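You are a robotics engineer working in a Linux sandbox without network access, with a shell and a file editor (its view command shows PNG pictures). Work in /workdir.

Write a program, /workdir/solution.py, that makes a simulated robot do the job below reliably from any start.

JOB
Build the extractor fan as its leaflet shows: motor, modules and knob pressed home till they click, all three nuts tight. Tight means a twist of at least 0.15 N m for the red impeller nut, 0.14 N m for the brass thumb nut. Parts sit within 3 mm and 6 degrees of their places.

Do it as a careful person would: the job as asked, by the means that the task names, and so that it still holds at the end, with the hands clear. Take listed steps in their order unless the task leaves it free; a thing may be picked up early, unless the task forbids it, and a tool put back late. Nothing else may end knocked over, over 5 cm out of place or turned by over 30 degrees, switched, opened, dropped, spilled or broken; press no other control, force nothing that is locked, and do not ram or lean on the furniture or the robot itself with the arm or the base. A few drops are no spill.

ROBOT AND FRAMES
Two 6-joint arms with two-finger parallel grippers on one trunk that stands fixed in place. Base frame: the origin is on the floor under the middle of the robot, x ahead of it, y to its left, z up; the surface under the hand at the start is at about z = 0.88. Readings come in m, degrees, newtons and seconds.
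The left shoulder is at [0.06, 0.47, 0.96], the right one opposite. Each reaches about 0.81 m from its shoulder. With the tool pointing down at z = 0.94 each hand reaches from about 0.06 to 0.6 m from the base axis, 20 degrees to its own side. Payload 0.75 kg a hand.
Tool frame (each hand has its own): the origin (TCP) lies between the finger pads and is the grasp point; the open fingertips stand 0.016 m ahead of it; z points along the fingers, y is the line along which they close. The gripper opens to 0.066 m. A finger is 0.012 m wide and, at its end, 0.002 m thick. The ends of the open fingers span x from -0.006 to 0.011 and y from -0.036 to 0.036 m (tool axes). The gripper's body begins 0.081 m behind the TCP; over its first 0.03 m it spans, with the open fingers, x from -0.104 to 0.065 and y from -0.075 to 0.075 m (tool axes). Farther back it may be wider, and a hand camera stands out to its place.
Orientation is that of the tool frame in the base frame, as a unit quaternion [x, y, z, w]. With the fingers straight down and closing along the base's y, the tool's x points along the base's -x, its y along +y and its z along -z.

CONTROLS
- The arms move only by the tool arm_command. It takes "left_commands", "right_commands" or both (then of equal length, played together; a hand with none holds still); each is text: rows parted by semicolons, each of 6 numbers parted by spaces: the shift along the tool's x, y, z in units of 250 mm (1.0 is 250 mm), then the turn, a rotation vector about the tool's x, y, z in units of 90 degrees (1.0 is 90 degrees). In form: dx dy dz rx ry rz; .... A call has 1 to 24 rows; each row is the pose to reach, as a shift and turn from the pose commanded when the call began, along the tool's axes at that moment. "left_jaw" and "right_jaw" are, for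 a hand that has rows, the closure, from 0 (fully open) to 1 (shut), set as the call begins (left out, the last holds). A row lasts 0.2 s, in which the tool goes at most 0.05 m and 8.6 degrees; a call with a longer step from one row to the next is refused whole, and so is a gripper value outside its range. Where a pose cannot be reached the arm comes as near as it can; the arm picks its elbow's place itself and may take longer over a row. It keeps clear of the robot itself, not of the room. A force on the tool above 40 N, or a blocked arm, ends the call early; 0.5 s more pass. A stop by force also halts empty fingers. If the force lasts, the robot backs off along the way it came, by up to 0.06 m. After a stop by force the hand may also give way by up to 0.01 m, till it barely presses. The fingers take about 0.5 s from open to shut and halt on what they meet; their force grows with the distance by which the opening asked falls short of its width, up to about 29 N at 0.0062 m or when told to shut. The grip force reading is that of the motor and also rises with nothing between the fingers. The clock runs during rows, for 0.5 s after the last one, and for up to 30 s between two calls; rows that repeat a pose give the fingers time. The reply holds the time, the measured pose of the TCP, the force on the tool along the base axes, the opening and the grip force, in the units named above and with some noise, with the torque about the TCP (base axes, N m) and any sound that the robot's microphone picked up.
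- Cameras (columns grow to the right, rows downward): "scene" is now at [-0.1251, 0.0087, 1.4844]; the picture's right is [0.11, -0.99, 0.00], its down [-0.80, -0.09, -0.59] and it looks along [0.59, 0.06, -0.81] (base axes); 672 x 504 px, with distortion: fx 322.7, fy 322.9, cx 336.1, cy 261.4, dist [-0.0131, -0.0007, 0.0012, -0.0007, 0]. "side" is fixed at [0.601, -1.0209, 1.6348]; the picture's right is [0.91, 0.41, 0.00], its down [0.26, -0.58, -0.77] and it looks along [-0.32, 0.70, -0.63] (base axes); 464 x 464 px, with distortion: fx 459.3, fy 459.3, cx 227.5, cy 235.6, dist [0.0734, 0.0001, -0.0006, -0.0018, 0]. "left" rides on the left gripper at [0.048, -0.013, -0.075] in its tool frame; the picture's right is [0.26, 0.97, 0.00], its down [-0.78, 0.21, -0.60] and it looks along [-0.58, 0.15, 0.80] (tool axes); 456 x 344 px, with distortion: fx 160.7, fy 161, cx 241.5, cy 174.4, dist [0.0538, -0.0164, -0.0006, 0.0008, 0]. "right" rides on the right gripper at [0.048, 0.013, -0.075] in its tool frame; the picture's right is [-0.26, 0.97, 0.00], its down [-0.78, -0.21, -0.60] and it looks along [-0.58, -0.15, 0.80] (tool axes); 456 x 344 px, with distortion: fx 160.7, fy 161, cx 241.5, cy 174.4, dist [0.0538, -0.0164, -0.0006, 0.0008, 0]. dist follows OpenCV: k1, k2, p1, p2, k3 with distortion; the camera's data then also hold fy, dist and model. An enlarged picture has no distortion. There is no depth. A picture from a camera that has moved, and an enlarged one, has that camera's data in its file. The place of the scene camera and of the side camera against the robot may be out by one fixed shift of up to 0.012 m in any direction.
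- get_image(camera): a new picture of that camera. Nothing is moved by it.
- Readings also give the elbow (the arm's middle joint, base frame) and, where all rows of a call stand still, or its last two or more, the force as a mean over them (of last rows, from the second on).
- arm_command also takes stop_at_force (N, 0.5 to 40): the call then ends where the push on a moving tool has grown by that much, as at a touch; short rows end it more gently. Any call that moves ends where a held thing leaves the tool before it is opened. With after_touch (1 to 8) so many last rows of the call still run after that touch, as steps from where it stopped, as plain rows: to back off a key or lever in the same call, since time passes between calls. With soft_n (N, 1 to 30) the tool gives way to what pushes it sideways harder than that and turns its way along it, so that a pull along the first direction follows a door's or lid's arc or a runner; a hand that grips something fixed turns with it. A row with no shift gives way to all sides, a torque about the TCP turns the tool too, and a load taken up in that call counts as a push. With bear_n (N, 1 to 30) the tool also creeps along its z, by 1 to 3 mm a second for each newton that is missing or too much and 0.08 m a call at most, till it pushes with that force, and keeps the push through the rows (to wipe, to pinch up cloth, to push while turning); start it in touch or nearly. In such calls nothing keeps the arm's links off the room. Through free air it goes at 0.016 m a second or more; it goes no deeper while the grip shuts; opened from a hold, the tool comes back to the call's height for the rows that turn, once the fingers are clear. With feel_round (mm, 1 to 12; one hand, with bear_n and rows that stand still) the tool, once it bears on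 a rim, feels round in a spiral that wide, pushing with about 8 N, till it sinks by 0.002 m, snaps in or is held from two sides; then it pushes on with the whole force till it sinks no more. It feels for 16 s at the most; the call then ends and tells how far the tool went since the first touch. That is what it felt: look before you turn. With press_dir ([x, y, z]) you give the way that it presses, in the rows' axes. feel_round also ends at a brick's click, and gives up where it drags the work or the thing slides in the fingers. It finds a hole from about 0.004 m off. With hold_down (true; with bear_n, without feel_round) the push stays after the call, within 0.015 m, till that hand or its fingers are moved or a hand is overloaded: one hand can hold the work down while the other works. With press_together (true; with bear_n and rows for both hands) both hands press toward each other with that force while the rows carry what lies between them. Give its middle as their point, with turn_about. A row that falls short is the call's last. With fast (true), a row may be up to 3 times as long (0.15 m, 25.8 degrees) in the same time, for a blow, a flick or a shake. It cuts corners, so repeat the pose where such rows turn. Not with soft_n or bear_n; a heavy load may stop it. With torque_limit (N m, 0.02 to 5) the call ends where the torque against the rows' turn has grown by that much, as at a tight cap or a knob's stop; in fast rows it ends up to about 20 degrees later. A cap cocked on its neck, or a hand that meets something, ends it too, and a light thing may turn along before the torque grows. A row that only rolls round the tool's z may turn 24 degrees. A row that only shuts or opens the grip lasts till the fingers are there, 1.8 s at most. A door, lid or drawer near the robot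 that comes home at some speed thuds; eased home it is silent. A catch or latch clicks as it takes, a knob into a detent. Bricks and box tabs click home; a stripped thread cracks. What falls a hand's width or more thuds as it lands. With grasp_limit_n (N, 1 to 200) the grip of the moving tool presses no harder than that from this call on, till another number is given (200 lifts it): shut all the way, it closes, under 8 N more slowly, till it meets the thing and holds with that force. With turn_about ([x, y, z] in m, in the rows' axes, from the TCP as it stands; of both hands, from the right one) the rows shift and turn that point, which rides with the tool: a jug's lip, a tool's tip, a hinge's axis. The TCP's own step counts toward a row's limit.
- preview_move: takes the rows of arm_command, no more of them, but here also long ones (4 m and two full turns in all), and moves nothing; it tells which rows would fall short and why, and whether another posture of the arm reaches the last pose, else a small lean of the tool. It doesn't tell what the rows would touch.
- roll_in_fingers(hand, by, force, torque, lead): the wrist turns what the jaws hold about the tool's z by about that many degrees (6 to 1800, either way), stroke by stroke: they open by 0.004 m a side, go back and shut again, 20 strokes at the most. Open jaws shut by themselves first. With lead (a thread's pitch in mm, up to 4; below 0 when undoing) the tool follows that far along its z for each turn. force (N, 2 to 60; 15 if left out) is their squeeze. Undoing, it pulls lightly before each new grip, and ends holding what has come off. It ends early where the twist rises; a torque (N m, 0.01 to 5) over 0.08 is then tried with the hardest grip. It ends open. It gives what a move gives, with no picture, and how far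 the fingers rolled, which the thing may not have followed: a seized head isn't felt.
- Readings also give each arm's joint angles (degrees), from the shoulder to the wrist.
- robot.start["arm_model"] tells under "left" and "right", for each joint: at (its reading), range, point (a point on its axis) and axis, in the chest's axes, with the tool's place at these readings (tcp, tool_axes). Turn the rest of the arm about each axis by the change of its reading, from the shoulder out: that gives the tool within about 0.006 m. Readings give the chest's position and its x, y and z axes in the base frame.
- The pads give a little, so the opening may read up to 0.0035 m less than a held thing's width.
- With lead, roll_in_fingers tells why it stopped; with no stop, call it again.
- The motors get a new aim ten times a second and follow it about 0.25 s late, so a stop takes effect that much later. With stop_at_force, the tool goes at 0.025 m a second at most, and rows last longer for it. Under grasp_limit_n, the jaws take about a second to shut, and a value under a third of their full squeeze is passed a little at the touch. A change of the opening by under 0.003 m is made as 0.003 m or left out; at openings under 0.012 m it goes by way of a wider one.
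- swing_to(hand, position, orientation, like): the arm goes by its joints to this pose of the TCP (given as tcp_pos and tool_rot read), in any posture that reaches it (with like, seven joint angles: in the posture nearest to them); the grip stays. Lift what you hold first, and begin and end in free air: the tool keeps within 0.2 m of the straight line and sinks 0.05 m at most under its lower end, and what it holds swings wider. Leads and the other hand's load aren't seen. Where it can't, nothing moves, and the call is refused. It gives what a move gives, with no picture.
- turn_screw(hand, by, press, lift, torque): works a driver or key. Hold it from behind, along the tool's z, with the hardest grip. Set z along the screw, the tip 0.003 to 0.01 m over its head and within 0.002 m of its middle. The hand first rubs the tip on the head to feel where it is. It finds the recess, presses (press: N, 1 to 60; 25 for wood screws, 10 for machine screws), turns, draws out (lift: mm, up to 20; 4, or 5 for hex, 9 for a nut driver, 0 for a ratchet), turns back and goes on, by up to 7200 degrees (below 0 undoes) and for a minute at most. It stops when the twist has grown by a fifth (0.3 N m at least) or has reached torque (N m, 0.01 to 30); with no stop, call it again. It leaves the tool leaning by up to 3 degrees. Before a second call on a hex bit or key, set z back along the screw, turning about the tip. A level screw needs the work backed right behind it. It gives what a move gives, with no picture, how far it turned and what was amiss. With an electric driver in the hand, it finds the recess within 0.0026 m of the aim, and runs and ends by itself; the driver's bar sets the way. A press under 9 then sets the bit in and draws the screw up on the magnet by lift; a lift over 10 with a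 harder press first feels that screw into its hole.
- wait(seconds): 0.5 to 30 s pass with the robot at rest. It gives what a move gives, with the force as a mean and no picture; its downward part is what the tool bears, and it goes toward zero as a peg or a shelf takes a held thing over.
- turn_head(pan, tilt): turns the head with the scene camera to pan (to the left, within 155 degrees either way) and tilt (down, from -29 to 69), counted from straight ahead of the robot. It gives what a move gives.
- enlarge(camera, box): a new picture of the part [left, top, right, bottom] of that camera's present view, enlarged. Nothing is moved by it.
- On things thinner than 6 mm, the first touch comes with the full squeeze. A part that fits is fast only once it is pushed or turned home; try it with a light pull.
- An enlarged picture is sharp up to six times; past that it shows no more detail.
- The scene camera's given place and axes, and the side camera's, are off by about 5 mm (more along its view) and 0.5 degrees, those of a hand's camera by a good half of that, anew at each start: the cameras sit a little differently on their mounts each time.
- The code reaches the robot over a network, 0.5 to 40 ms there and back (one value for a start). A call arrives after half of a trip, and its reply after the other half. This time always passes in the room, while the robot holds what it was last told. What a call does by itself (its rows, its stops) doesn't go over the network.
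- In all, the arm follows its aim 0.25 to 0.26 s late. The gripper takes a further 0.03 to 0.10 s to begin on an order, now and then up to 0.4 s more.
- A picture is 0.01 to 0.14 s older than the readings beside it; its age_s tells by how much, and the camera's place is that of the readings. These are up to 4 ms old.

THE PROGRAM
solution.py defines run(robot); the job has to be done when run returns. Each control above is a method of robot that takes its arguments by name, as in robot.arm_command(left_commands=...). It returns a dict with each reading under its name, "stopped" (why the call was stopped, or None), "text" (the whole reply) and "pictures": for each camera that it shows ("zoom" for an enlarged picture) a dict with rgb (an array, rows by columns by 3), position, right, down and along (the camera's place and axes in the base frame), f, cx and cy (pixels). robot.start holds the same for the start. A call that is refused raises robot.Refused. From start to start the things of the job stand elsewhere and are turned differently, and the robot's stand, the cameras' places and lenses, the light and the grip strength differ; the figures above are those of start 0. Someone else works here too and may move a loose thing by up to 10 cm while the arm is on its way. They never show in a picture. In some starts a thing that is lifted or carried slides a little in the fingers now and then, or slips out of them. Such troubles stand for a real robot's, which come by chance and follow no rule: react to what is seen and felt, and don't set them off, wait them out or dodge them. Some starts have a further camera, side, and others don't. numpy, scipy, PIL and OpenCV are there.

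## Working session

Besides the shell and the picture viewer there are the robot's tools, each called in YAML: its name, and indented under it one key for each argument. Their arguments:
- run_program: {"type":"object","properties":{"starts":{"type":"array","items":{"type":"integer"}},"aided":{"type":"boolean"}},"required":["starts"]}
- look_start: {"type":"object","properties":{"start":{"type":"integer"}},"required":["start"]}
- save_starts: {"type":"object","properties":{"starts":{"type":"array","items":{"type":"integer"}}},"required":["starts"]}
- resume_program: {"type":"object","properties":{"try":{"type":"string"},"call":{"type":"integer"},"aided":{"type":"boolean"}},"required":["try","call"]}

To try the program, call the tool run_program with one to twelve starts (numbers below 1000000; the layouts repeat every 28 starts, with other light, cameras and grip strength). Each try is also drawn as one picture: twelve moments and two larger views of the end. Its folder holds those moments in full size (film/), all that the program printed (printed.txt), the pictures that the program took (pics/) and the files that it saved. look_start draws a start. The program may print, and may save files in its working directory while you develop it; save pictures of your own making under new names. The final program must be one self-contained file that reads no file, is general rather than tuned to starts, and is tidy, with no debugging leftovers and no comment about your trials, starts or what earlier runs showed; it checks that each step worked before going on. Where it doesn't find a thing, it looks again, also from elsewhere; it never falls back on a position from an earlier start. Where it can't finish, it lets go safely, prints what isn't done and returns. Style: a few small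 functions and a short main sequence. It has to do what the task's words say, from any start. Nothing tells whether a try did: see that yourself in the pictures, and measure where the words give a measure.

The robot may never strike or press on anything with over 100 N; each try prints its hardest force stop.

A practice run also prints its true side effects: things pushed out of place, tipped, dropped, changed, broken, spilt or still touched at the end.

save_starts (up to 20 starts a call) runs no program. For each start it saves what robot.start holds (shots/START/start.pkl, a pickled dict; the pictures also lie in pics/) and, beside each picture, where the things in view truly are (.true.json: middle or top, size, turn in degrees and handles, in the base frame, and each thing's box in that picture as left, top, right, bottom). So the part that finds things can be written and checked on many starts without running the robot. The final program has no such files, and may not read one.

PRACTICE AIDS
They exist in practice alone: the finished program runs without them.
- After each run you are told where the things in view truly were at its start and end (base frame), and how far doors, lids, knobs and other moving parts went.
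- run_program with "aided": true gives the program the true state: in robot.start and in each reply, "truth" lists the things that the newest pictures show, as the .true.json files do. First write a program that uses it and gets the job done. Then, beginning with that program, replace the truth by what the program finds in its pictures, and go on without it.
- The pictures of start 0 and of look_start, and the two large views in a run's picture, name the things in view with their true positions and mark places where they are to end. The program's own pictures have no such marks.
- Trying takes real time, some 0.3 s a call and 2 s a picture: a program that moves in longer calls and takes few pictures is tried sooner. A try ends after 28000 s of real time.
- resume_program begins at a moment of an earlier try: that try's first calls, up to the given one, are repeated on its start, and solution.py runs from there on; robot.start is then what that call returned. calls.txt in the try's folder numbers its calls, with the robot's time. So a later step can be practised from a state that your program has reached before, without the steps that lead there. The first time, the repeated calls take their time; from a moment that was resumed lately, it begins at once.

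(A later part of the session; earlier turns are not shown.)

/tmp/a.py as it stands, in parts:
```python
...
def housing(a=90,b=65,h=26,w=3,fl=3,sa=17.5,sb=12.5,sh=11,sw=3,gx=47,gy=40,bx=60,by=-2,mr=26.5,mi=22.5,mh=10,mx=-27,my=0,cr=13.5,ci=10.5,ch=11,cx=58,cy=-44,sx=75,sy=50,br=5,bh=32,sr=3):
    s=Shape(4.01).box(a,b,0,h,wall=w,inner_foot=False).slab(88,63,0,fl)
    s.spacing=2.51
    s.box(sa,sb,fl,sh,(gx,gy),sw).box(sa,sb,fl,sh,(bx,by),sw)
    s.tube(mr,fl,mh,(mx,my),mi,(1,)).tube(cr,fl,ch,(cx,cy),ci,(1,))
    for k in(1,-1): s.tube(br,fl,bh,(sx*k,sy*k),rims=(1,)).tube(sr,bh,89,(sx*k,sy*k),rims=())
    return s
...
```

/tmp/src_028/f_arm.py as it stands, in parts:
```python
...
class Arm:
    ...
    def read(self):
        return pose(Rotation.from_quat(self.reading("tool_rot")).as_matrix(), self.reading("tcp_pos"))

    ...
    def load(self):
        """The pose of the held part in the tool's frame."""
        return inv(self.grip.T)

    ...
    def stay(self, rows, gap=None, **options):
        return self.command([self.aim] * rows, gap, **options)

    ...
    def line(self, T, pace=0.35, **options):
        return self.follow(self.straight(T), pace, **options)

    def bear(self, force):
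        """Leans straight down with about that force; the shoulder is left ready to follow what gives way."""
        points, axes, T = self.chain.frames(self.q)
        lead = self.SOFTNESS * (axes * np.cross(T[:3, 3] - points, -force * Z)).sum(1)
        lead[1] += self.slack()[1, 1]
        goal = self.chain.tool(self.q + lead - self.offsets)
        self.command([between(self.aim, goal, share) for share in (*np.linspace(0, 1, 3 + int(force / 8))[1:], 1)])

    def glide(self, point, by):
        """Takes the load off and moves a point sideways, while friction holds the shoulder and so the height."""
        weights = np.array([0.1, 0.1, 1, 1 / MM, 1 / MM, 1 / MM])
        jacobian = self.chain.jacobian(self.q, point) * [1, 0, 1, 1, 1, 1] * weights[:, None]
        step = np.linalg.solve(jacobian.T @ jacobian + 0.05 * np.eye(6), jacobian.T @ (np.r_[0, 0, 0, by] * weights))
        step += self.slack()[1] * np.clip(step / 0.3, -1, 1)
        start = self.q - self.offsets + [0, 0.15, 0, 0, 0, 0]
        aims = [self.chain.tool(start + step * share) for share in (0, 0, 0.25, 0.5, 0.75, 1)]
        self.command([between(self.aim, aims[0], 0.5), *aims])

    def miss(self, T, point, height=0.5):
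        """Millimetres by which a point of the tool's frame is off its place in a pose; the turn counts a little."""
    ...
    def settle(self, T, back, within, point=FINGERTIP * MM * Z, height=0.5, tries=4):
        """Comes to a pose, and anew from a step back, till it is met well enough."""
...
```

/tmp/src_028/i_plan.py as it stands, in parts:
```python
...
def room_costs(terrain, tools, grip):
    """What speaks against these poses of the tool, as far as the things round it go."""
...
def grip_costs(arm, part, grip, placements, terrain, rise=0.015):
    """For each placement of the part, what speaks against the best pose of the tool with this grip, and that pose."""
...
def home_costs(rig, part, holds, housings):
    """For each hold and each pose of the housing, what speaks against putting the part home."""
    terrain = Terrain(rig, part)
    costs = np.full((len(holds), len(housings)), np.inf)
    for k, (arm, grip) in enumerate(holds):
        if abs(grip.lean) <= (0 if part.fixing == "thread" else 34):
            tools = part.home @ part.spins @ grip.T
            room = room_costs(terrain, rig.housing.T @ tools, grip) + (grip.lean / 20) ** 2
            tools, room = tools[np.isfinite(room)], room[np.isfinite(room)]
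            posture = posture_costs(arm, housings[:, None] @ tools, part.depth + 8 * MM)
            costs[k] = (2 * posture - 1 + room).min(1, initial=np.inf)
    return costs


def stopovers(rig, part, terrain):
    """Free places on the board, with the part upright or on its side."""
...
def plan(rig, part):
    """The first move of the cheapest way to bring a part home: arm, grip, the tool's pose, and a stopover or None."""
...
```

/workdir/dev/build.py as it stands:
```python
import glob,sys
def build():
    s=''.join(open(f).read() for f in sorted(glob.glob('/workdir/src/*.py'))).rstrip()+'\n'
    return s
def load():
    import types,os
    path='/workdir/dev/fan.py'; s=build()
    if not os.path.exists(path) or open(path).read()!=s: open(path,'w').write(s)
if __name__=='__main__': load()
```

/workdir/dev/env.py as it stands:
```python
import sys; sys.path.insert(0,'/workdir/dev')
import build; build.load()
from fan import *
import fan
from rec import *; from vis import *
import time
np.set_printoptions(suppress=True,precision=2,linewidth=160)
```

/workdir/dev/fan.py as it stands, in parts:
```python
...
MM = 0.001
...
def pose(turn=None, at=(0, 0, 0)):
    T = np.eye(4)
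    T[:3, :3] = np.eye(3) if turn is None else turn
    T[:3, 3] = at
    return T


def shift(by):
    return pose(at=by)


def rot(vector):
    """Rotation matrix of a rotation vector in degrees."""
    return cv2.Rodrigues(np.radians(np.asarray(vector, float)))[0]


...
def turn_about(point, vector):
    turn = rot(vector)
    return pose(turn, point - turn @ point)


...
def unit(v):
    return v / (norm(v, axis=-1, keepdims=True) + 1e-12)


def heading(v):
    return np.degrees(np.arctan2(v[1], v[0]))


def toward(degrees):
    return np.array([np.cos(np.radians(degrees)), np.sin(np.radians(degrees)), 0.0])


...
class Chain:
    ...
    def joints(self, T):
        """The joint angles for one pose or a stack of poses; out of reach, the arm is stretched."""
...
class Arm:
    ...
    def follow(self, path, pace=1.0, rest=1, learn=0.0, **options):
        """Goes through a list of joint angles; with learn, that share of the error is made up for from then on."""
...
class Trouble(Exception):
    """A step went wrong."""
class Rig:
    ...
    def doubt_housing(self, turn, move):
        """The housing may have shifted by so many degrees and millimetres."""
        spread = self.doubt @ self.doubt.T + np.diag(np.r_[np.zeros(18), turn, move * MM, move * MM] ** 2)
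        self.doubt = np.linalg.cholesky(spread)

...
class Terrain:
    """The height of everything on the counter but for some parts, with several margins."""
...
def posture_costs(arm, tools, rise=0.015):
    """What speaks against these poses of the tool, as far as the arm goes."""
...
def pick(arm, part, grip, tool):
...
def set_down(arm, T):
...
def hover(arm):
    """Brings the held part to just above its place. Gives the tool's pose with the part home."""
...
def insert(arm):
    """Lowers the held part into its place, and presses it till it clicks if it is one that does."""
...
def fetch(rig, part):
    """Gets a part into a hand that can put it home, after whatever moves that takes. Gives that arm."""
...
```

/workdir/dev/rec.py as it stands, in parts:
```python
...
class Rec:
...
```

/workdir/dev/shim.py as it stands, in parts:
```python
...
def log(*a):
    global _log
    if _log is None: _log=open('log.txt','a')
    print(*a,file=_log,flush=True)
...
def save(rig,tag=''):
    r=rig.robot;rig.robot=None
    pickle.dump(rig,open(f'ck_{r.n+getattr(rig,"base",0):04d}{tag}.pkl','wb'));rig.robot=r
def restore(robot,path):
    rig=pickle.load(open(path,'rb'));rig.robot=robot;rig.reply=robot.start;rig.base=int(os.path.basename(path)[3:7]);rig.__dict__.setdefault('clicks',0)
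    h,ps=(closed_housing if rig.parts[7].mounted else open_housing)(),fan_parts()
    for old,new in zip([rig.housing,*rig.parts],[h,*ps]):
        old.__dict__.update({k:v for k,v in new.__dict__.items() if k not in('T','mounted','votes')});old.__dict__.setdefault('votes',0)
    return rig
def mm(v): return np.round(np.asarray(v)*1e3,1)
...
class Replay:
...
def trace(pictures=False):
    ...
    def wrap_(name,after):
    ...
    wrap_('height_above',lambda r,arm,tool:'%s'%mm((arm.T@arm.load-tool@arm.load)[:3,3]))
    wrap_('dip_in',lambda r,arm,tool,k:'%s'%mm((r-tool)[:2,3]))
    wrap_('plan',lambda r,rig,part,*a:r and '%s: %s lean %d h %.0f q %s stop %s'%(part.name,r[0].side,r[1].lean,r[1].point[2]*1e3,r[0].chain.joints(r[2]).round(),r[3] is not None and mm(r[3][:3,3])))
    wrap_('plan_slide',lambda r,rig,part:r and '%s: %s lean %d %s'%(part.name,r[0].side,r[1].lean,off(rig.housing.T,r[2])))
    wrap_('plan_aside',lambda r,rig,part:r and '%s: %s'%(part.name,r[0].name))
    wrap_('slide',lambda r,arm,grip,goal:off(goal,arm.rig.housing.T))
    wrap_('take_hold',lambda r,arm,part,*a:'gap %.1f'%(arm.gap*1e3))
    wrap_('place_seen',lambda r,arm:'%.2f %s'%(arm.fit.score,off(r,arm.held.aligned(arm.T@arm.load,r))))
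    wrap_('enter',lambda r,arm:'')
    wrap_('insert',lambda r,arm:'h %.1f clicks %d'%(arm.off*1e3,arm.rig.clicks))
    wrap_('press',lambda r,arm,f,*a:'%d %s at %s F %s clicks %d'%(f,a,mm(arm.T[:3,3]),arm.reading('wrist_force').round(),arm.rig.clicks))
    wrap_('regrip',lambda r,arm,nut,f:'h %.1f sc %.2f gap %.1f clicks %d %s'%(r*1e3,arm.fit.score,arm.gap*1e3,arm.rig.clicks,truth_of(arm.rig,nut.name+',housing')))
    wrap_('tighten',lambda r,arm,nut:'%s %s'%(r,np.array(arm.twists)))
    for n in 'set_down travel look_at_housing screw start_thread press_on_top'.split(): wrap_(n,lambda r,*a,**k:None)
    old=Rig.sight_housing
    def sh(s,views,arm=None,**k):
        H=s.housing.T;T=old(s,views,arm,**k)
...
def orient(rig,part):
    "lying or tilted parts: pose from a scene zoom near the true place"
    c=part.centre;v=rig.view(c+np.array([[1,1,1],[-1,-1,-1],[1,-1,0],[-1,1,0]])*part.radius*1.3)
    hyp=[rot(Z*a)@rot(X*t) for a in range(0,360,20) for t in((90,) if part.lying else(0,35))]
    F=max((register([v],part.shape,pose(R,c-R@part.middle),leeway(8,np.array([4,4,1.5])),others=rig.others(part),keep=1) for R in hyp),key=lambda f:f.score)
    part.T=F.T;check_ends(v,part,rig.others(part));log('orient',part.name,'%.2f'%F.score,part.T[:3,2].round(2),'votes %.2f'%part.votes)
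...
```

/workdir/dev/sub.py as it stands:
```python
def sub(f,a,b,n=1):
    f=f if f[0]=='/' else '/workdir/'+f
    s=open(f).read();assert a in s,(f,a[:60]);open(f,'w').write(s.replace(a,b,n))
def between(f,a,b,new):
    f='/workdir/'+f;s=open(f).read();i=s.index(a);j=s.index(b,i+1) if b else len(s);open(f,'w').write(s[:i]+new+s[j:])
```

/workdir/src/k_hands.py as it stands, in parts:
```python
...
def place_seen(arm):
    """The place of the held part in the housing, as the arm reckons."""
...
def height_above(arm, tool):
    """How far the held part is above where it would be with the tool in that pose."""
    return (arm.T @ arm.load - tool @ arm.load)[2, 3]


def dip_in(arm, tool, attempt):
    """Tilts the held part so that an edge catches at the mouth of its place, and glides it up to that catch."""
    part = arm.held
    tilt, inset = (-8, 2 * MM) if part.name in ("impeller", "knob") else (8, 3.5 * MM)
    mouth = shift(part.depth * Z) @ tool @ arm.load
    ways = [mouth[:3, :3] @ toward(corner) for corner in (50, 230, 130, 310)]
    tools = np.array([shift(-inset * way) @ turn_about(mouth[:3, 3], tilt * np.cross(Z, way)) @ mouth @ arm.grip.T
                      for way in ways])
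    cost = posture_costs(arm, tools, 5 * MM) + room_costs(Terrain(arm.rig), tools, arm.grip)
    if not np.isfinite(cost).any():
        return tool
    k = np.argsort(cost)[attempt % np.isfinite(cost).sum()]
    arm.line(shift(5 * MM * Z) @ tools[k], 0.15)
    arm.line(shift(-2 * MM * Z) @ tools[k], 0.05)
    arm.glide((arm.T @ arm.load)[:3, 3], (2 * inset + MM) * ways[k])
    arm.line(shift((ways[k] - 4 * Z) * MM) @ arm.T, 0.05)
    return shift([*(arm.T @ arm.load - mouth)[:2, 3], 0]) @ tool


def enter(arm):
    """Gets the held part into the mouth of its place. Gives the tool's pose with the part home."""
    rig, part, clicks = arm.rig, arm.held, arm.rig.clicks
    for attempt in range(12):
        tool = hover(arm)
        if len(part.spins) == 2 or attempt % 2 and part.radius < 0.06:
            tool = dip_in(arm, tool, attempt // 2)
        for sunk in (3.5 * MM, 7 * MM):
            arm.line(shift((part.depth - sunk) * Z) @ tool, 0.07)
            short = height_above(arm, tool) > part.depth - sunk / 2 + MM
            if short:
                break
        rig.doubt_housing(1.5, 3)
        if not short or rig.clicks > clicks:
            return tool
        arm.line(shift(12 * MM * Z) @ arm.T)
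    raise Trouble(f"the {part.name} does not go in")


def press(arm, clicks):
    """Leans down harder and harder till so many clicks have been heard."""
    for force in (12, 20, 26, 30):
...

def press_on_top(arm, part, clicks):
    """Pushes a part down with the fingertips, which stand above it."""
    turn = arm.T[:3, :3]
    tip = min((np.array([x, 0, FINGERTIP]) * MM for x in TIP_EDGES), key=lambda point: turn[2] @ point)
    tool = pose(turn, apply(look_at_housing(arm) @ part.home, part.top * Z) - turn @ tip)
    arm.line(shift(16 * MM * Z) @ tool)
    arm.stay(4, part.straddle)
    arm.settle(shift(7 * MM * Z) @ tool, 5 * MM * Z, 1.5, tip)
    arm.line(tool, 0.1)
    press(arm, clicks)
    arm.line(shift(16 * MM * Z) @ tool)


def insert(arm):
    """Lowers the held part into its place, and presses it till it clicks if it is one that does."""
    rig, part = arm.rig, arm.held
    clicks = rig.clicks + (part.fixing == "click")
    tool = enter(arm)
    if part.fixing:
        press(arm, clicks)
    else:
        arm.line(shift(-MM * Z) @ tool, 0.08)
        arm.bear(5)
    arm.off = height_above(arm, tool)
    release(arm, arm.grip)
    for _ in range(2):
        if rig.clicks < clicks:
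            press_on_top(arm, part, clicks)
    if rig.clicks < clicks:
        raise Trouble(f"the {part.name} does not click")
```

View /tmp/m.png

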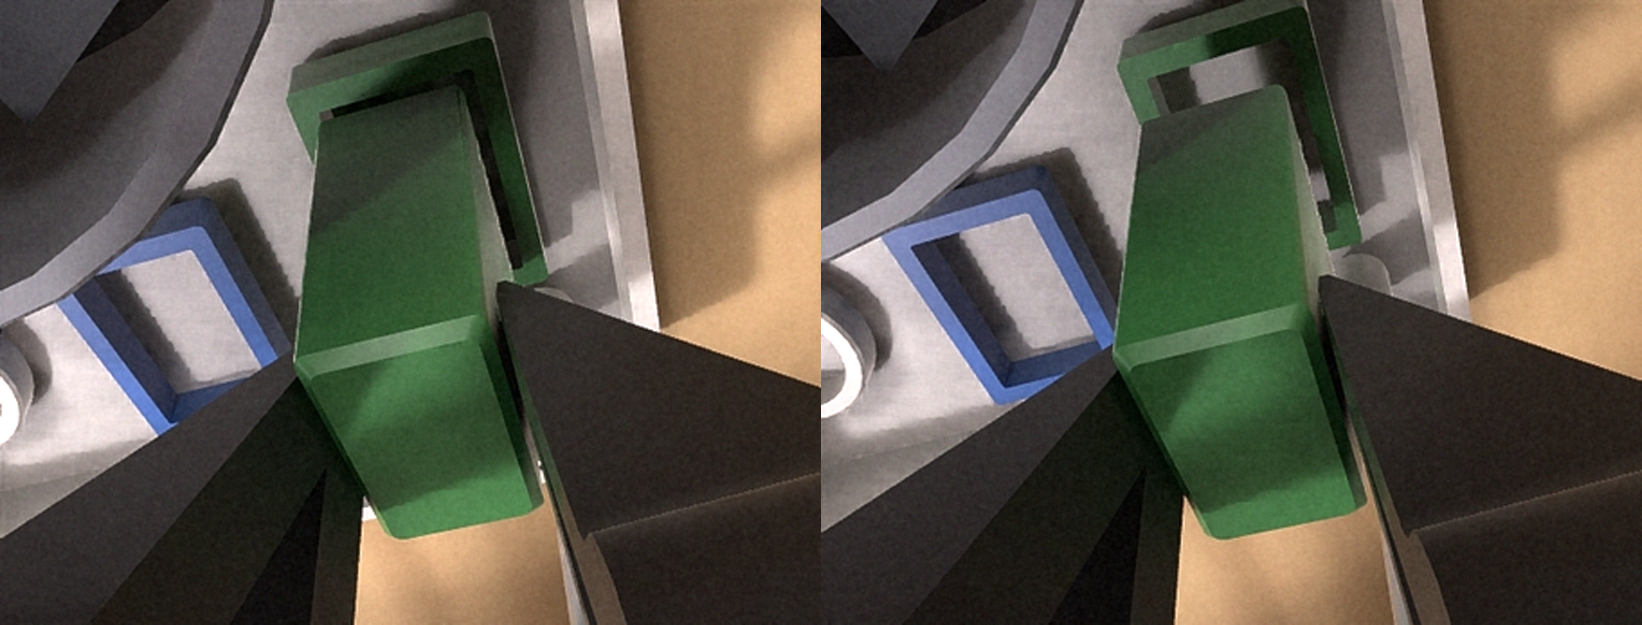

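```bash
cd /workdir
grep -h "TIP" runs/026_start0/log.txt | sed 's/  */ /g' | cut -c1-140
```

```text
TIP 8 7 50 [ 0.8 -0.7] [-2.5 1.2 8.1] [-0.3 -0.6 8. ] [ 0.4 -0.4 7.7] [ 0.8 -0.1 7.5] 
TIP 8 7 230 [-0.8 0.7] [ 3.3 -2.3 7.8] [1.4 0.5 8.1] [1.4 0.6 4.2] [1. 0.5 0.4] IN
TIP 8 7 130 [0.8 0.6] [-3.8 -0.9 8.3] [1.1 2.4 9. ] [2.4 2.9 4. ] [2.6 2.7 1.4] IN
TIP 8 7 310 [-0.8 -0.6] [1.6 3. 7.9] [-0.9 -0.5 8. ] [-0.5 -0.6 2.6] [-1.5 -0.3 0.9] IN
TIP 5 7 50 [ 0.8 -0.7] [-2.9 2.5 8. ] [ 1. -1.7 9.1] [ 1.2 -1.5 8.6] [ 1.5 -0.9 7.9] 
TIP 5 7 230 [-0.8 0.7] [ 2.7 -2.1 7.8] [0.5 0.4 8.5] [1.1 0.6 3.9] [1. 0.6 0.7] IN
TIP 5 7 130 [0.8 0.6] [-4.4 -0.8 7.7] [-0.1 4.9 8.3] [0.7 6.1 8.2] [1.3 7.5 7.3] 
TIP 5 7 310 [-0.8 -0.6] [2.1 1.3 7.9] [-1. -1.9 8. ] [-1.4 -2.4 3.8] [-2.5 -2.7 0.8] IN
TIP 8 9 50 [ 0.7 -0.7] [-2.2 1.2 7.7] [ 4. -4.2 10.2] [ 4.6 -4.3 9.7] [ 5. -3.8 7.9] 
TIP 8 9 230 [-0.7 0.7] [ 3. -1.6 7.8] [0.4 0.6 8.3] [0.8 0.6 3.9] [0.2 0.6 0.6] IN
TIP 8 9 130 [0.8 0.6] [-3.2 -2. 8.1] [ 2.8 4.1 10.2] [3.9 5.2 9. ] [4.7 6.3 7.7] 
TIP 8 9 310 [-0.8 -0.6] [2.6 2.8 7.9] [-2.1 -1.9 8.6] [-2.4 -2.1 2.7] [-3.1 -2.3 0.7] IN
TIP 11 7 50 [ 0.7 -0.7] [-2. 2.8 8.3] [ 1.4 -0.9 8.6] [ 0.4 -0.3 3.6] [ 1.2 -0.3 1. ] IN
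TIP 11 7 230 [-0.7 0.7] [ 2.4 -2.2 8.2] [ 0.4 0.4 10. ] [1.1 0.5 5.7] [0.7 0.7 0.9] IN
TIP 11 7 130 [0.8 0.6] [-3.6 -1.9 8.5] [ 1.4 4.3 11.6] [2.1 4.6 9.7] [3.2 5.1 8. ] 
TIP 11 7 310 [-0.8 -0.6] [4. 2.7 8.6] [-0.4 -1.4 10. ] [-0.2 -1.2 7.2] [-0.1 -0.5 1. ] IN
```

```bash
cd /workdir && python - <<'E'
import sys;sys.path.insert(0,'dev')
from sub import *
sub('src/i_plan.py','room = room_costs(terrain, rig.housing.T @ tools, grip) + (grip.lean / 20) ** 2','''foot_hidden = grip.lean > 12 and grip.point[2] > 20 * MM and part.fixing == "click"
            room = room_costs(terrain, rig.housing.T @ tools, grip) + (grip.lean / 20) ** 2 + 8 * foot_hidden''')
sub('src/f_arm.py','def glide(self, point, by):','def glide(self, point, by, wiggle=0):')
sub('src/f_arm.py','''        aims = [self.chain.tool(start + step * share) for share in (0, 0, 0.25, 0.5, 0.75, 1)]
''','''        aims = [self.chain.tool(start + step * share) for share in (0, 0, 0.25, 0.5, 0.75, 1)]
        if wiggle:
            aims += [aims[-1] @ pose(rot(Z * wiggle * k)) for k in (1, 1, 0, -1, -1, 0) * 2]
''')
E
cat > solution.py <<'E'
exec(open('/workdir/dev/env.py').read())
import shim
from shim import *
def trials(arm,p,variants):
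    rig=arm.rig
    def rel(tool): return mm((arm.T@arm.load-tool@arm.load)[:3,3])
    for v in variants:
        tool=fan.hover(arm);out=[]
        if v in('feel','firm'):
            arm.line(shift((p.depth-2*MM)*Z)@tool,0.08);out.append(rel(tool))
            if v=='feel': arm.stay(2,bear_n=8,feel_round=3,press_dir=[float(x) for x in -arm.T[2,:3]])
            else: arm.bear(20)
        else:
            tilt,inset,far,wig,k=v
            mouth=shift(p.depth*Z)@tool@arm.load;inward=heading(arm.chain.shoulder-mouth[:3,3])
            way=toward(inward+90*k) if p.round else sorted((mouth[:3,:3]@toward(c) for c in(55,125,235,305)),key=lambda w:-w@toward(inward))[k]
            T=shift(-inset*MM*way)@turn_about(mouth[:3,3],tilt*np.cross(Z,way))@mouth@arm.grip.T
            arm.settle(shift(5*MM*Z)@T,5*MM*Z,0.9,arm.load[:3,3],0.2,tries=3)
            arm.line(shift(-1.5*MM*Z)@T,0.06);out.append(rel(tool))
            arm.glide((arm.T@arm.load)[:3,3],way*far*MM,wig);out.append(rel(tool))
            arm.line(shift((1.5*way-5*Z)*MM)@arm.T,0.05);out.append(rel(tool))
            now=arm.T@arm.load;arm.line(shift([*(now-mouth)[:2,3],0])@shift(way*MM)@tool,0.2)
        r=rel(tool);out.append(r)
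        log('TIP',p.name[:3],v,*out,'IN' if r[2]<4 else '')
        arm.line(arm.T);arm.line(shift((19-r[2])*MM*Z)@arm.T);rig.doubt_housing(1.5,3)
def run(robot):
    robot=Rec(robot);rig=restore(robot,glob.glob('/workdir/runs/023_start0/ck_*_fail.pkl')[0]);trace()
    p=rig.parts[4];p.T=rig.housing.T@p.home;p.marks=()
    for a in rig.arms: a.held=a.grip=None
    p.mounted=True
    V=[(10,1.5,5,0,0),(10,1.5,5,4,0),(10,1.5,5,4,1),(14,1.5,5,0,0),'firm']*4+['feel']*3
    c=rig.parts[5];c.lying=True;orient(rig,c);c.T=c.T@c.flip;c.marks=()
    arm=fan.fetch(rig,c);save(rig,'_cap')
    trials(arm,c,V)
    fan.set_down(arm,next(T for T in stopovers(rig,c,Terrain(rig)) if np.isfinite(grip_costs(arm,c,arm.grip,T[None],Terrain(rig))[0][0])))
    p.mounted=False
    arm,g,tool,stop=fan.plan(rig,p);fan.pick(arm,p,g,tool)
    trials(arm,p,V)
E
```

```text
(no output)
```

resume_program:
  try: "023_start0"
  call: 370
  aided: true

```text
start 0: the program crashed; ended at 635 s after 94 calls; force stops 0; side effects: xf capacitor is still touched; picture: runs/030_start0/film.png
truly, at the start (base frame, m): fan housing middle [0.332, 0.02, 0.934], turned -90.0 degrees; grey duct ring middle [0.377, -0.155, 0.913], turned -90.0 degrees; black impeller middle [0.384, -0.284, 0.903], turned -90.0 degrees; fan cover middle [0.388, 0.356, 0.922], turned -144.0 degrees; fan motor middle [0.27, -0.125, 0.92], turned -90.0 degrees; red impeller nut middle [0.227, -0.271, 0.897], turned 6.0 degrees; blue timer module middle [0.387, 0.155, 0.931], turned -90.0 degrees; green humidity module middle [0.223, 0.236, 0.898], turned 152.0 degrees; yellow capacitor middle [0.425, 0.004, 0.899], turned 10.0 degrees; brass thumb nut middle [0.268, -0.197, 0.895], turned -107.0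 degrees; brass thumb nut middle [0.224, -0.036, 0.895], turned 62.0 degrees; blue timer knob middle [0.303, -0.245, 0.896], turned -35.0 degrees; fan parts board middle [0.332, 0.01, 0.884], turned -90.0 degrees; tooth mug middle [0.494, 0.165, 0.928], turned 0.0 degrees; toothbrush middle [0.471, -0.035, 0.888], turned -92.0 degrees; toothbrush middle [0.504, -0.025, 0.888], turned -88.0 degrees
truly, at the end (base frame, m): fan housing middle [0.337, -0.044, 0.944], turned -89.0 degrees; grey duct ring middle [0.337, -0.019, 0.924], turned -28.0 degrees; black impeller middle [0.335, -0.018, 0.938], turned -7.0 degrees; fan cover middle [0.39, 0.358, 0.922], turned -144.0 degrees; fan motor middle [0.336, -0.018, 0.931], turned -113.0 degrees; red impeller nut middle [0.336, -0.015, 0.96], turned 3.0 degrees; blue timer module middle [0.387, 0.156, 0.931], turned -90.0 degrees; green humidity module middle [0.378, -0.091, 0.93], turned 91.0 degrees; yellow capacitor middle [0.296, -0.106, 0.935], turned 164.0 degrees; brass thumb nut middle [0.269, -0.196, 0.895], turned -107.0 degrees; brass thumb nut middle [0.225, -0.035, 0.895], turned 62.0 degrees; blue timer knob middle [0.304, -0.244, 0.896], turned -35.0 degrees; fan parts board middle [0.333, 0.011, 0.884], turned -90.0 degrees; toothbrush middle [0.471, -0.035, 0.888], turned -92.0 degrees; dental retainer middle [0.489, -0.2, 0.885], turned 0.0 degrees; toothbrush middle [0.504, -0.025, 0.888], turned -88.0 degrees
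truly, parts that move: ultraviolet steriliser start button slides from 0 (shut) to 3 (open) mm: -0 at the start, -0 to -0 on the way, -0 at the end
Traceback (most recent call last):
  File "solution.py", line 34, in run
    trials(arm,c,V)
    ~~~~~~^^^^^^^^^
  File "solution.py", line 8, in trials
    tool=fan.hover(arm);out=[]
  File "/workdir/dev/fan.py", line 1460, in hover
    tool = part.aligned(place_seen(arm), tool @ arm.load) @ arm.grip.T
                        ~~~~~~~~~~^^^^^
  File "/workdir/dev/shim.py", line 68, in g
    try: r=f(*a,**k)
           ~^^^^^^^^
  File "/workdir/dev/fan.py", line 1441, in place_seen
    return look_at_housing(arm, close) @ part.home
           ~~~~~~~~~~~~~~~^^^^^^^^^^^^
  File "/workdir/dev/shim.py", line 68, in g
    try: r=f(*a,**k)
           ~^^^^^^^^
  File "/workdir/dev/fan.py", line 1356, in look_at_housing
    raise Trouble("the housing is not where it was")
fan.Trouble: the housing is not where it was
```

```bash
cd /workdir && grep -v "settle\|  housing" runs/030_start0/log.txt | sed 's/  */ /g' | cut -c1-140 | tail -32
```

```text
#381 520 look_in_hand 0.62 n=149 gap 18.1 [ 0.1 0.2 -0.2] mm [0.2 0.1 0. ] deg
#383 526 look_in_hand 0.65 n=150 gap 18.1 [ 0.1 0.2 -0.2] mm [0.2 0.1 0. ] deg
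#389 532 look_at r capacitor 0.70 n=181 at [ 333.4 -178.1 908.8] up [ 0. -0. 1.]
#389 532 plan capacitor: right lean 0 h 33 q [47. 12. 99. 0. 69. 2.] stop False
#391 538 look_at r capacitor 0.74 n=180 at [ 333.9 -179.6 908.8] up [-0.01 0. 1. ]
#393 539 look_at r capacitor 0.69 n=181 at [ 334. -179.8 908.8] up [-0.01 0. 1. ]
#395 543 take_hold gap 18.1
#398 545 look_in_hand 0.68 n=133 gap 18.1 [0.6 0.3 0.5] mm [ 0.3 -0.2 0. ] deg
#400 547 look_in_hand 0.66 n=134 gap 18.1 [0.6 0.3 0.5] mm [ 0.3 -0.1 0. ] deg
#401 547 place_seen 0.66 [ 5.3 -4.2 24.1] mm [-0.3 -1. -0. ] deg
#403 549 look_in_hand 0.67 n=134 gap 18.1 [0.6 0.3 0.5] mm [ 0.3 -0.1 0. ] deg
#404 549 place_seen 0.67 [-2. 1. 18.8] mm [ 0.4 -0. -0. ] deg
TIP cap (10, 1.5, 5, 0, 0) [1.1 1.6 6.4] [ 0.2 -0.3 6.1] [0. 0.1 5.7] [-0.1 0.3 5.3] 
#413 564 look_in_hand 0.66 n=133 gap 18.1 [0.6 0.3 0.5] mm [ 0.2 -0.2 0. ] deg
#414 564 place_seen 0.66 [ 1.3 -0.1 17.4] mm [0.3 0.4 0. ] deg
#416 566 look_in_hand 0.67 n=133 gap 18.1 [0.6 0.3 0.5] mm [ 0.2 -0.2 0. ] deg
#417 566 place_seen 0.67 [ 0.1 -0.8 18.4] mm [-0.3 0.1 0. ] deg
TIP cap (10, 1.5, 5, 4, 0) [0.8 1.4 6.9] [-1.6 -2.6 7.7] [-1.1 -1.3 5. ] [-0.8 -1.6 5. ] 
#428 585 look_in_hand 0.67 n=133 gap 18.1 [0.7 0.3 0.5] mm [ 0.2 -0.3 0. ] deg
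#429 585 place_seen 0.67 [ 0.7 -0.4 18.1] mm [ 0.2 0.1 -0. ] deg
#431 587 look_in_hand 0.66 n=133 gap 18.1 [0.7 0.3 0.5] mm [ 0.2 -0.3 0. ] deg
#432 587 place_seen 0.66 [-0. -0.7 18.7] mm [-0.4 -0.1 -0. ] deg
TIP cap (10, 1.5, 5, 4, 1) [-1.4 1.7 7.1] [ 0.3 -0.3 7.1] [0.6 0.2 7. ] [1.1 1. 6.1] 
#443 608 look_in_hand 0.65 n=134 gap 18.1 [0.6 0.2 0.6] mm [ 0.1 -0.1 0. ] deg
#444 608 place_seen 0.65 [-1.5 0.6 21.2] mm [ 0.2 0.9 -0. ] deg
#446 610 look_in_hand 0.67 n=134 gap 18.1 [0.6 0.2 0.5] mm [ 0.1 -0.1 0. ] deg
#447 610 place_seen 0.67 [-0.9 0.9 22.8] mm [ 0.2 0.7 -0. ] deg
TIP cap (14, 1.5, 5, 0, 0) [1.3 1.3 6.4] [ 0.2 -0.5 6.3] [-0.8 -0.7 3.7] [-0.5 -0.8 4. ] 
#458 630 look_in_hand 0.68 n=132 gap 18.1 [0.6 0.2 0.5] mm [ 0.1 -0.2 0. ] deg
#459 630 place_seen 0.68 [ 1.2 -5.1 12.5] mm [-0.2 0.1 -0. ] deg
#463 635 look_in_hand 0.68 n=132 gap 18.1 [0.6 0.2 0.5] mm [ 0.1 -0.1 0. ] deg
#464 635 TROUBLE look_at_housing the housing is not where it was 0.68
```

```bash
cd /workdir && python - <<'E'
exec(open('/workdir/dev/env.py').read())
import rec
d,L=rec.load('/workdir/runs/030_start0')
for n,name,kw,r,t in L:
    tr={t['name']:t for t in r.get('truth',[])}
    if name[0]=='a' and (36<n<42 or 50<n<57 or 78<n<88):
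        c,h=tr['yellow capacitor'],tr['fan housing']
        print(n,c['centre'],c['tilt'],h['centre'],h['tilt'],np.round(r['right_wrist_force']),r['right_moment'],[l for l in r['text'].splitlines() if l.startswith('heard')])
E
```

```text
37 [0.291, -0.105, 0.92] 10 [0.334, -0.046, 0.934] 0 [0. 3. 7.] [-0.41, 0.22, -0.02] []
38 [0.29, -0.107, 0.92] 9 [0.334, -0.046, 0.934] 0 [ 0. -1. -3.] [0.56, -0.3, 0.0] []
39 [0.29, -0.106, 0.92] 9 [0.334, -0.046, 0.934] 0 [5. 9. 9.] [-0.38, 0.24, 0.02] []
40 [0.291, -0.104, 0.919] 1 [0.334, -0.046, 0.934] 0 [ -8. -12.   3.] [0.27, -0.31, 0.08] []
41 [0.292, -0.104, 0.92] 1 [0.334, -0.046, 0.934] 0 [ -6. -10.  -0.] [0.27, -0.07, -0.01] []
51 [0.29, -0.106, 0.925] 10 [0.334, -0.046, 0.934] 0 [-5. -5.  0.] [0.29, -0.18, 0.03] []
52 [0.291, -0.105, 0.921] 9 [0.334, -0.046, 0.934] 0 [1. 2. 7.] [-0.39, 0.27, -0.02] []
53 [0.289, -0.109, 0.922] 8 [0.334, -0.047, 0.934] 0 [-0.  0. -0.] [-0.11, 0.19, 0.0] []
54 [0.289, -0.108, 0.919] 9 [0.334, -0.047, 0.934] 0 [ 8. 11. 10.] [-0.36, 0.19, 0.03] []
55 [0.29, -0.105, 0.919] 0 [0.334, -0.047, 0.934] 0 [ -8. -12.   2.] [0.37, -0.14, 0.0] []
56 [0.29, -0.105, 0.919] 0 [0.334, -0.047, 0.934] 0 [-0. -2.  3.] [0.17, 0.05, 0.01] []
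79 [0.291, -0.107, 0.931] 1 [0.334, -0.048, 0.934] 0 [ 1. -0. -9.] [0.42, -0.16, -0.04] []
80 [0.291, -0.106, 0.925] 0 [0.334, -0.048, 0.934] 0 [-2. -5.  2.] [0.15, 0.03, -0.03] []
81 [0.29, -0.108, 0.927] 14 [0.334, -0.048, 0.934] 0 [ 8. 13.  1.] [-0.37, 0.26, -0.02] []
82 [0.29, -0.109, 0.92] 14 [0.334, -0.048, 0.934] 0 [2. 2. 7.] [-0.32, 0.32, -0.04] []
83 [0.289, -0.11, 0.92] 14 [0.334, -0.048, 0.934] 0 [-1.  0. -6.] [0.58, -0.25, -0.01] []
84 [0.288, -0.111, 0.918] 14 [0.334, -0.049, 0.934] 0 [ 2.  4. 15.] [-0.56, 0.43, -0.04] []
85 [0.291, -0.107, 0.918] 1 [0.334, -0.049, 0.934] 0 [ -9. -12.   1.] [0.31, -0.32, -0.01] []
86 [0.291, -0.107, 0.918] 0 [0.334, -0.049, 0.934] 0 [1. 2. 4.] [-0.43, 0.17, -0.01] []
87 [0.29, -0.107, 0.928] 0 [0.333, -0.047, 0.94] 4 [  1.   1. -11.] [0.45, -0.2, 0.01] []
```

```bash
cd /workdir && ls runs/030_start0/*.pkl && python - <<'E'
import sys;sys.path.insert(0,'dev')
from sub import *
sub('solution.py','''@shift(way*MM)@tool,0.2)
''','''@shift(way*MM)@tool,0.2);out.append(rel(tool));arm.bear(10)
''')
sub('solution.py','''        arm.line(arm.T);arm.line(shift((19-r[2])*MM*Z)@arm.T);rig.doubt_housing(1.5,3)
''','''        arm.line(arm.T);T=arm.T
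        arm.follow([arm.chain.joints(shift((19-r[2])*MM*Z*k/12)@T@arm.load@pose(rot(Z*(8 if p.round else 1)*(k<12)*(-1)**k))@arm.grip.T) for k in range(1,13)] ,1 if p.round else .2) if r[2]<5 else arm.line(shift(12*MM*Z)@T)
        rig.doubt_housing(2.5,4)
''')
between('solution.py','''    robot=Rec(robot)''','''    trials(arm,c,V)''','''    robot=Rec(robot);rig=restore(robot,glob.glob('/workdir/runs/030_start0/ck_*_cap.pkl')[0]);trace()
    p,c=rig.parts[4:6];p.marks=c.marks=();arm=rig.arms[1]
    V=[(10,1.5,5,0,0),(10,1.5,5,4,0),(10,1.5,5,4,1),(14,1.5,5,0,0),'firm']*4+['feel']*3
''')
E
```

```text
runs/030_start0/ck_0398_cap.pkl
runs/030_start0/log.pkl
```

resume_program:
  try: "030_start0"
  call: 398
  aided: true

```text
start 0: the program crashed; ended at 669 s after 80 calls; force stops 0; side effects: xf capacitor is still touched; picture: runs/031_start0/film.png
truly, at the start (base frame, m): fan housing middle [0.332, 0.02, 0.934], turned -90.0 degrees; grey duct ring middle [0.377, -0.155, 0.913], turned -90.0 degrees; black impeller middle [0.384, -0.284, 0.903], turned -90.0 degrees; fan cover middle [0.388, 0.356, 0.922], turned -144.0 degrees; fan motor middle [0.27, -0.125, 0.92], turned -90.0 degrees; red impeller nut middle [0.227, -0.271, 0.897], turned 6.0 degrees; blue timer module middle [0.387, 0.155, 0.931], turned -90.0 degrees; green humidity module middle [0.223, 0.236, 0.898], turned 152.0 degrees; yellow capacitor middle [0.425, 0.004, 0.899], turned 10.0 degrees; brass thumb nut middle [0.268, -0.197, 0.895], turned -107.0 degrees; brass thumb nut middle [0.224, -0.036, 0.895], turned 62.0 degrees; blue timer knob middle [0.303, -0.245, 0.896], turned -35.0 degrees; fan parts board middle [0.332, 0.01, 0.884], turned -90.0 degrees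; tooth mug middle [0.494, 0.165, 0.928], turned 0.0 degrees; toothbrush middle [0.471, -0.035, 0.888], turned -92.0 degrees; toothbrush middle [0.504, -0.025, 0.888], turned -88.0 degrees
truly, at the end (base frame, m): fan housing middle [0.334, -0.047, 0.942], turned -89.0 degrees; grey duct ring middle [0.334, -0.022, 0.922], turned -29.0 degrees; black impeller middle [0.333, -0.021, 0.936], turned -8.0 degrees; fan cover middle [0.39, 0.358, 0.922], turned -144.0 degrees; fan motor middle [0.334, -0.022, 0.929], turned -114.0 degrees; red impeller nut middle [0.334, -0.019, 0.958], turned 2.0 degrees; blue timer module middle [0.387, 0.156, 0.931], turned -90.0 degrees; green humidity module middle [0.375, -0.095, 0.926], turned 91.0 degrees; yellow capacitor middle [0.292, -0.108, 0.929], turned 161.0 degrees; brass thumb nut middle [0.269, -0.196, 0.895], turned -107.0 degrees; brass thumb nut middle [0.224, -0.035, 0.895], turned 62.0 degrees; blue timer knob middle [0.304, -0.244, 0.896], turned -35.0 degrees; fan parts board middle [0.332, 0.011, 0.884], turned -90.0 degrees; toothbrush middle [0.471, -0.035, 0.888], turned -92.0 degrees; dental retainer middle [0.489, -0.2, 0.885], turned 0.0 degrees; toothbrush middle [0.504, -0.025, 0.888], turned -88.0 degrees
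truly, parts that move: ultraviolet steriliser start button slides from 0 (shut) to 3 (open) mm: -0 at the start, -0 to -0 on the way, -0 at the end
Traceback (most recent call last):
  File "solution.py", line 32, in run
    trials(arm,c,V)
    ~~~~~~^^^^^^^^^
  File "solution.py", line 8, in trials
    tool=fan.hover(arm);out=[]
  File "/workdir/dev/fan.py", line 1460, in hover
    tool = part.aligned(place_seen(arm), tool @ arm.load) @ arm.grip.T
                        ~~~~~~~~~~^^^^^
  File "/workdir/dev/shim.py", line 68, in g
    try: r=f(*a,**k)
           ~^^^^^^^^
  File "/workdir/dev/fan.py", line 1441, in place_seen
    return look_at_housing(arm, close) @ part.home
           ~~~~~~~~~~~~~~~^^^^^^^^^^^^
  File "/workdir/dev/shim.py", line 68, in g
    try: r=f(*a,**k)
           ~^^^^^^^^
  File "/workdir/dev/fan.py", line 1356, in look_at_housing
    raise Trouble("the housing is not where it was")
fan.Trouble: the housing is not where it was
```

```bash
cd /workdir && grep -h "TIP\|heard" runs/031_start0/log.txt | sed 's/  */ /g' | cut -c1-140; cat > dev/tr.py <<'E'
"tr.py RUN part a b : true poses after the arm calls"
import sys;exec(open('/workdir/dev/env.py').read())
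import rec
d,L=rec.load(glob.glob(f'/workdir/runs/{sys.argv[1]}*')[0])
for n,name,kw,r,t in L:
    if name[0]=='a' and int(sys.argv[3])<=n<=int(sys.argv[4]):
        s='left' if 'left_commands' in kw else 'right'
        print(n,*['%s y%d t%d'%((np.array(t['centre'])*1e3).astype(int),t['yaw'],t['tilt']) for w in sys.argv[2].split(',') for t in r.get('truth',[]) if w in t['name']],'F',np.round(r[s+'_wrist_force']).astype(int),r[s+'_moment'],'g%.1f'%(r[s+'_finger_gap']*1e3),*[l for l in r['text'].splitlines() if l.startswith('heard')])
E
python dev/tr.py 031 capac,housing 8 14;python dev/tr.py 031 capac,housing 70 80
```

```text
TIP cap (10, 1.5, 5, 0, 0) [1.3 1.8 6.5] [ 0. -0.3 5.9] [-0.6 -0.2 4.8] [-0.5 0.2 4.9] [-0.4 0.1 3.7] IN
TIP cap (10, 1.5, 5, 4, 0) [1.2 1.2 6.3] [-1.3 -2.5 6.9] [-1. -1.7 4.8] [-1.1 -1.4 4.7] [-1.3 -1.5 3.6] IN
TIP cap (10, 1.5, 5, 4, 1) [-0.9 0.9 5.8] [ 0.2 -0.1 5.8] [0.5 0.2 4.8] [0.6 0.2 4.7] [0.2 0.2 3.5] IN
TIP cap (14, 1.5, 5, 0, 0) [0.6 1.7 6.4] [-1. -1.2 6.3] [-1. -0.8 4.5] [-0.7 -0.6 4.7] [-0.7 -0.7 3.4] IN
#473 > ['heard: snap']
TIP cap firm [0.8 0.9 6.4] [-0.5 -0.1 -0.1] IN
8 [ 290 -105  927] y163 t10 [334 -46 934] y-90 t0 F [ 6 12 -1] [-0.22, 0.26, -0.04] g18.1
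9 [ 291 -105  920] y163 t10 [334 -46 934] y-90 t0 F [-3 -3  4] [0.16, -0.13, 0.03] g18.1
10 [ 290 -107  920] y163 t10 [334 -46 934] y-90 t0 F [ 0  0 -4] [0.57, -0.25, 0.01] g18.1
11 [ 289 -106  919] y163 t10 [334 -46 934] y-90 t0 F [ 4  8 11] [-0.39, 0.2, -0.01] g18.1
12 [ 291 -104  919] y163 t0 [334 -46 934] y-90 t0 F [ -8 -11   3] [0.28, -0.27, 0.0] g18.1
13 [ 291 -104  918] y163 t0 [334 -46 934] y-90 t0 F [ 0  1 18] [-0.44, 0.19, -0.02] g18.1
14 [ 291 -104  918] y163 t0 [334 -46 934] y-90 t0 F [-5 -7  0] [0.31, -0.27, 0.03] g18.1
70 [ 292 -108  933] y162 t0 [335 -49 934] y-90 t0 F [ -8 -13  -4] [0.38, -0.14, 0.01] g18.1
73 [ 293 -107  927] y162 t0 [335 -49 934] y-90 t0 F [0 2 7] [-0.32, 0.3, 0.0] g18.1
74 [ 293 -107  920] y162 t0 [335 -49 934] y-90 t0 F [-3 -5  3] [0.16, -0.06, -0.05] g18.1
75 [ 292 -107  914] y162 t0 [335 -49 934] y-90 t0 F [ 0  1 25] [0.06, 0.01, 0.01] g18.1 heard: snap
76 [ 292 -107  914] y162 t0 [335 -49 934] y-90 t0 F [-4 -5  2] [0.28, -0.21, 0.03] g18.1
77 [ 293 -108  921] y165 t1 [335 -48 938] y-89 t2 F [ 4  4 -9] [0.34, -0.19, -0.19] g18.1
78 [ 292 -108  929] y161 t1 [334 -47 942] y-89 t5 F [  1   1 -11] [0.41, -0.2, -0.2] g18.1
```

```bash
cd /workdir && grep orient runs/030_start0/log.txt
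python - <<'E'
import sys;sys.path.insert(0,'dev')
from sub import *
sub('src/f_arm.py','def glide(self, point, by, wiggle=0):','def glide(self, point, by):')
sub('src/f_arm.py','''        if wiggle:
            aims += [aims[-1] @ pose(rot(Z * wiggle * k)) for k in (1, 1, 0, -1, -1, 0) * 2]
''','')
between('src/k_hands.py','def dip_in(','def press_on_top(','''def dip_in(arm, tool, attempt):
    """Tilts the held part so that an edge catches at the mouth of its place, and glides it up to that catch."""
    part = arm.held
    tilt = -10 if part.name in ("impeller", "knob") else 10
    mouth = shift(part.depth * Z) @ tool @ arm.load
    ways = np.array([mouth[:3, :3] @ toward(corner) for corner in (55, 125, 235, 305)])
    tools = np.array([shift(-1.5 * MM * way) @ turn_about(mouth[:3, 3], tilt * np.cross(Z, way)) @ mouth @ arm.grip.T
                      for way in ways])
    outward = ways @ unit(mouth[:3, 3] - arm.chain.shoulder)
    cost = posture_costs(arm, tools, 5 * MM) + room_costs(Terrain(arm.rig), tools, arm.grip) + 3 * outward
    if not np.isfinite(cost).any():
        return tool
    k = np.argsort(cost)[attempt % np.isfinite(cost).sum()]
    arm.settle(shift(5 * MM * Z) @ tools[k], 5 * MM * Z, 0.9, arm.load[:3, 3], 0.2)
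    arm.line(shift(-1.5 * MM * Z) @ tools[k], 0.06)
    arm.glide((arm.T @ arm.load)[:3, 3], 5 * MM * ways[k])
    arm.line(shift((1.5 * ways[k] - 5 * Z) * MM) @ arm.T, 0.05)
    return shift([*(arm.T @ arm.load - mouth)[:2, 3], 0]) @ shift(ways[k] * MM) @ tool


def press(arm, clicks, forces=(12, 20, 26, 30)):
    """Leans down harder and harder till so many clicks have been heard."""
    for force in forces:
        if arm.rig.clicks < clicks:
            arm.bear(force)


def enter(arm, clicks):
    """Gets the held part into the mouth of its place. Gives the tool's pose with the part home."""
    rig, part = arm.rig, arm.held
    for attempt in range(12):
        tool = hover(arm)
        if attempt % 2 and part.radius < 0.06:
            tool = dip_in(arm, tool, attempt // 2)
        arm.line(shift((part.depth - 3.5 * MM) * Z) @ tool, 0.07)
        rig.doubt_housing(1.5, 3)
        if part.fixing:
            press(arm, clicks, (12, 20))
            if rig.clicks >= clicks or (arm.T @ arm.load - place_seen(arm))[2, 3] < part.depth - 3 * MM:
                return tool
        elif height_above(arm, tool) < part.depth - 0.7 * MM:
            arm.line(shift((part.depth - 7 * MM) * Z) @ tool, 0.07)
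            if height_above(arm, tool) < part.depth - 3 * MM:
                return tool
        arm.line(shift(12 * MM * Z) @ arm.T)
    raise Trouble(f"the {part.name} does not go in")


''')
sub('src/k_hands.py','tool = enter(arm)','tool = enter(arm, clicks)')
sub('src/k_hands.py','''            if rig.clicks >= clicks or (arm.T @ arm.load - place_seen(arm))[2, 3] < part.depth - 3 * MM:''','''            if rig.clicks >= clicks or height_above(arm, place_seen(arm) @ arm.grip.T) < part.depth - 3 * MM:''')
sub('dev/shim.py',"wrap_('enter',lambda r,arm:'')","wrap_('enter',lambda r,arm,*a:'')")
E
cp runs/028_start5/solution.py solution.py
```

```text
orient capacitor 0.49 [-0.11  0.99 -0.05] votes 0.00
```

resume_program:
  try: "023_start5"
  call: 318
  aided: true

```text
start 5: the program ran to its end; ended at 816 s after 243 calls; force stops 0; side effects: none; picture: runs/032_start5/film.png
truly, at the start (base frame, m): fan housing middle [0.332, 0.02, 0.934], turned -90.0 degrees; grey duct ring middle [0.377, -0.155, 0.913], turned -90.0 degrees; black impeller middle [0.384, -0.284, 0.903], turned -90.0 degrees; fan cover middle [0.342, 0.351, 0.922], turned 31.0 degrees; fan motor middle [0.255, -0.277, 0.911], turned -84.0 degrees; red impeller nut middle [0.269, -0.118, 0.897], turned -54.0 degrees; blue timer module middle [0.387, 0.155, 0.931], turned -90.0 degrees; green humidity module middle [0.464, 0.106, 0.894], turned -65.0 degrees; yellow capacitor middle [0.243, -0.006, 0.899], turned 99.0 degrees; brass thumb nut middle [0.229, -0.211, 0.895], turned -125.0 degrees; brass thumb nut middle [0.457, -0.246, 0.886], turned -9.0 degrees; blue timer knob middle [0.226, -0.337, 0.896], turned 170.0 degrees; fan parts board middle [0.332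, 0.01, 0.884], turned -90.0 degrees; toothbrush middle [0.471, -0.035, 0.888], turned -92.0 degrees; toothbrush middle [0.504, -0.025, 0.888], turned -88.0 degrees; tooth mug middle [0.494, 0.165, 0.928], turned 0.0 degrees
truly, at the end (base frame, m): fan housing middle [0.312, -0.062, 0.934], turned -72.0 degrees; grey duct ring middle [0.304, -0.037, 0.917], turned -11.0 degrees; black impeller middle [0.303, -0.037, 0.931], turned 15.0 degrees; fan cover middle [0.312, -0.062, 0.948], turned -72.0 degrees; fan motor middle [0.304, -0.037, 0.924], turned -179.0 degrees; red impeller nut middle [0.304, -0.037, 0.953], turned -97.0 degrees; blue timer module middle [0.329, -0.12, 0.936], turned -73.0 degrees; green humidity module middle [0.365, -0.095, 0.915], turned -72.0 degrees; yellow capacitor middle [0.289, -0.13, 0.914], turned -163.0 degrees; brass thumb nut middle [0.383, -0.119, 0.974], turned 180.0 degrees; brass thumb nut middle [0.463, -0.249, 0.891], turned 95.0 degrees; blue timer knob middle [0.226, -0.337, 0.896], turned 170.0 degrees; dental retainer middle [0.491, -0.197, 0.885], turned -2.0 degrees; spectacles middle [0.479, -0.345, 0.901], turned -90.0 degrees; ultraviolet steriliser start button middle [0.553, -0.12, 0.912], slid to -0.0 (shut 0.0, open 0.003); ultrasonic cleaner start button middle [0.536, -0.39, 0.927], slid to -0.0 (shut 0.0, open 0.003)
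truly, parts that move: ultraviolet steriliser start button slides from 0 (shut) to 3 (open) mm: -0 at the start, -0 to -0 on the way, -0 at the end; counter top left drawer slides from 0 (shut) to 391 (open) mm: 0 at the start, 0 to 0 on the way, 0 at the end; electric toothbrush button slides from 0 (shut) to 3 (open) mm: -0 at the start, -0 to -0 on the way, -0 at the end; sensor soap dispenser power button slides from 0 (shut) to 3 (open) mm: -0 at the start, -0 to -0 on the way, -0 at the end; washing machine start button slides from 0 (shut) to 3 (open) mm: -0 at the start, -0 to -0 on the way, -0 at the end; ultrasonic cleaner start button slides from 0 (shut) to 3 (open) mm: -0 at the start, -0 to -0 on the way, -0 at the end
#561 the brass nut is not in the fingers as it was
```

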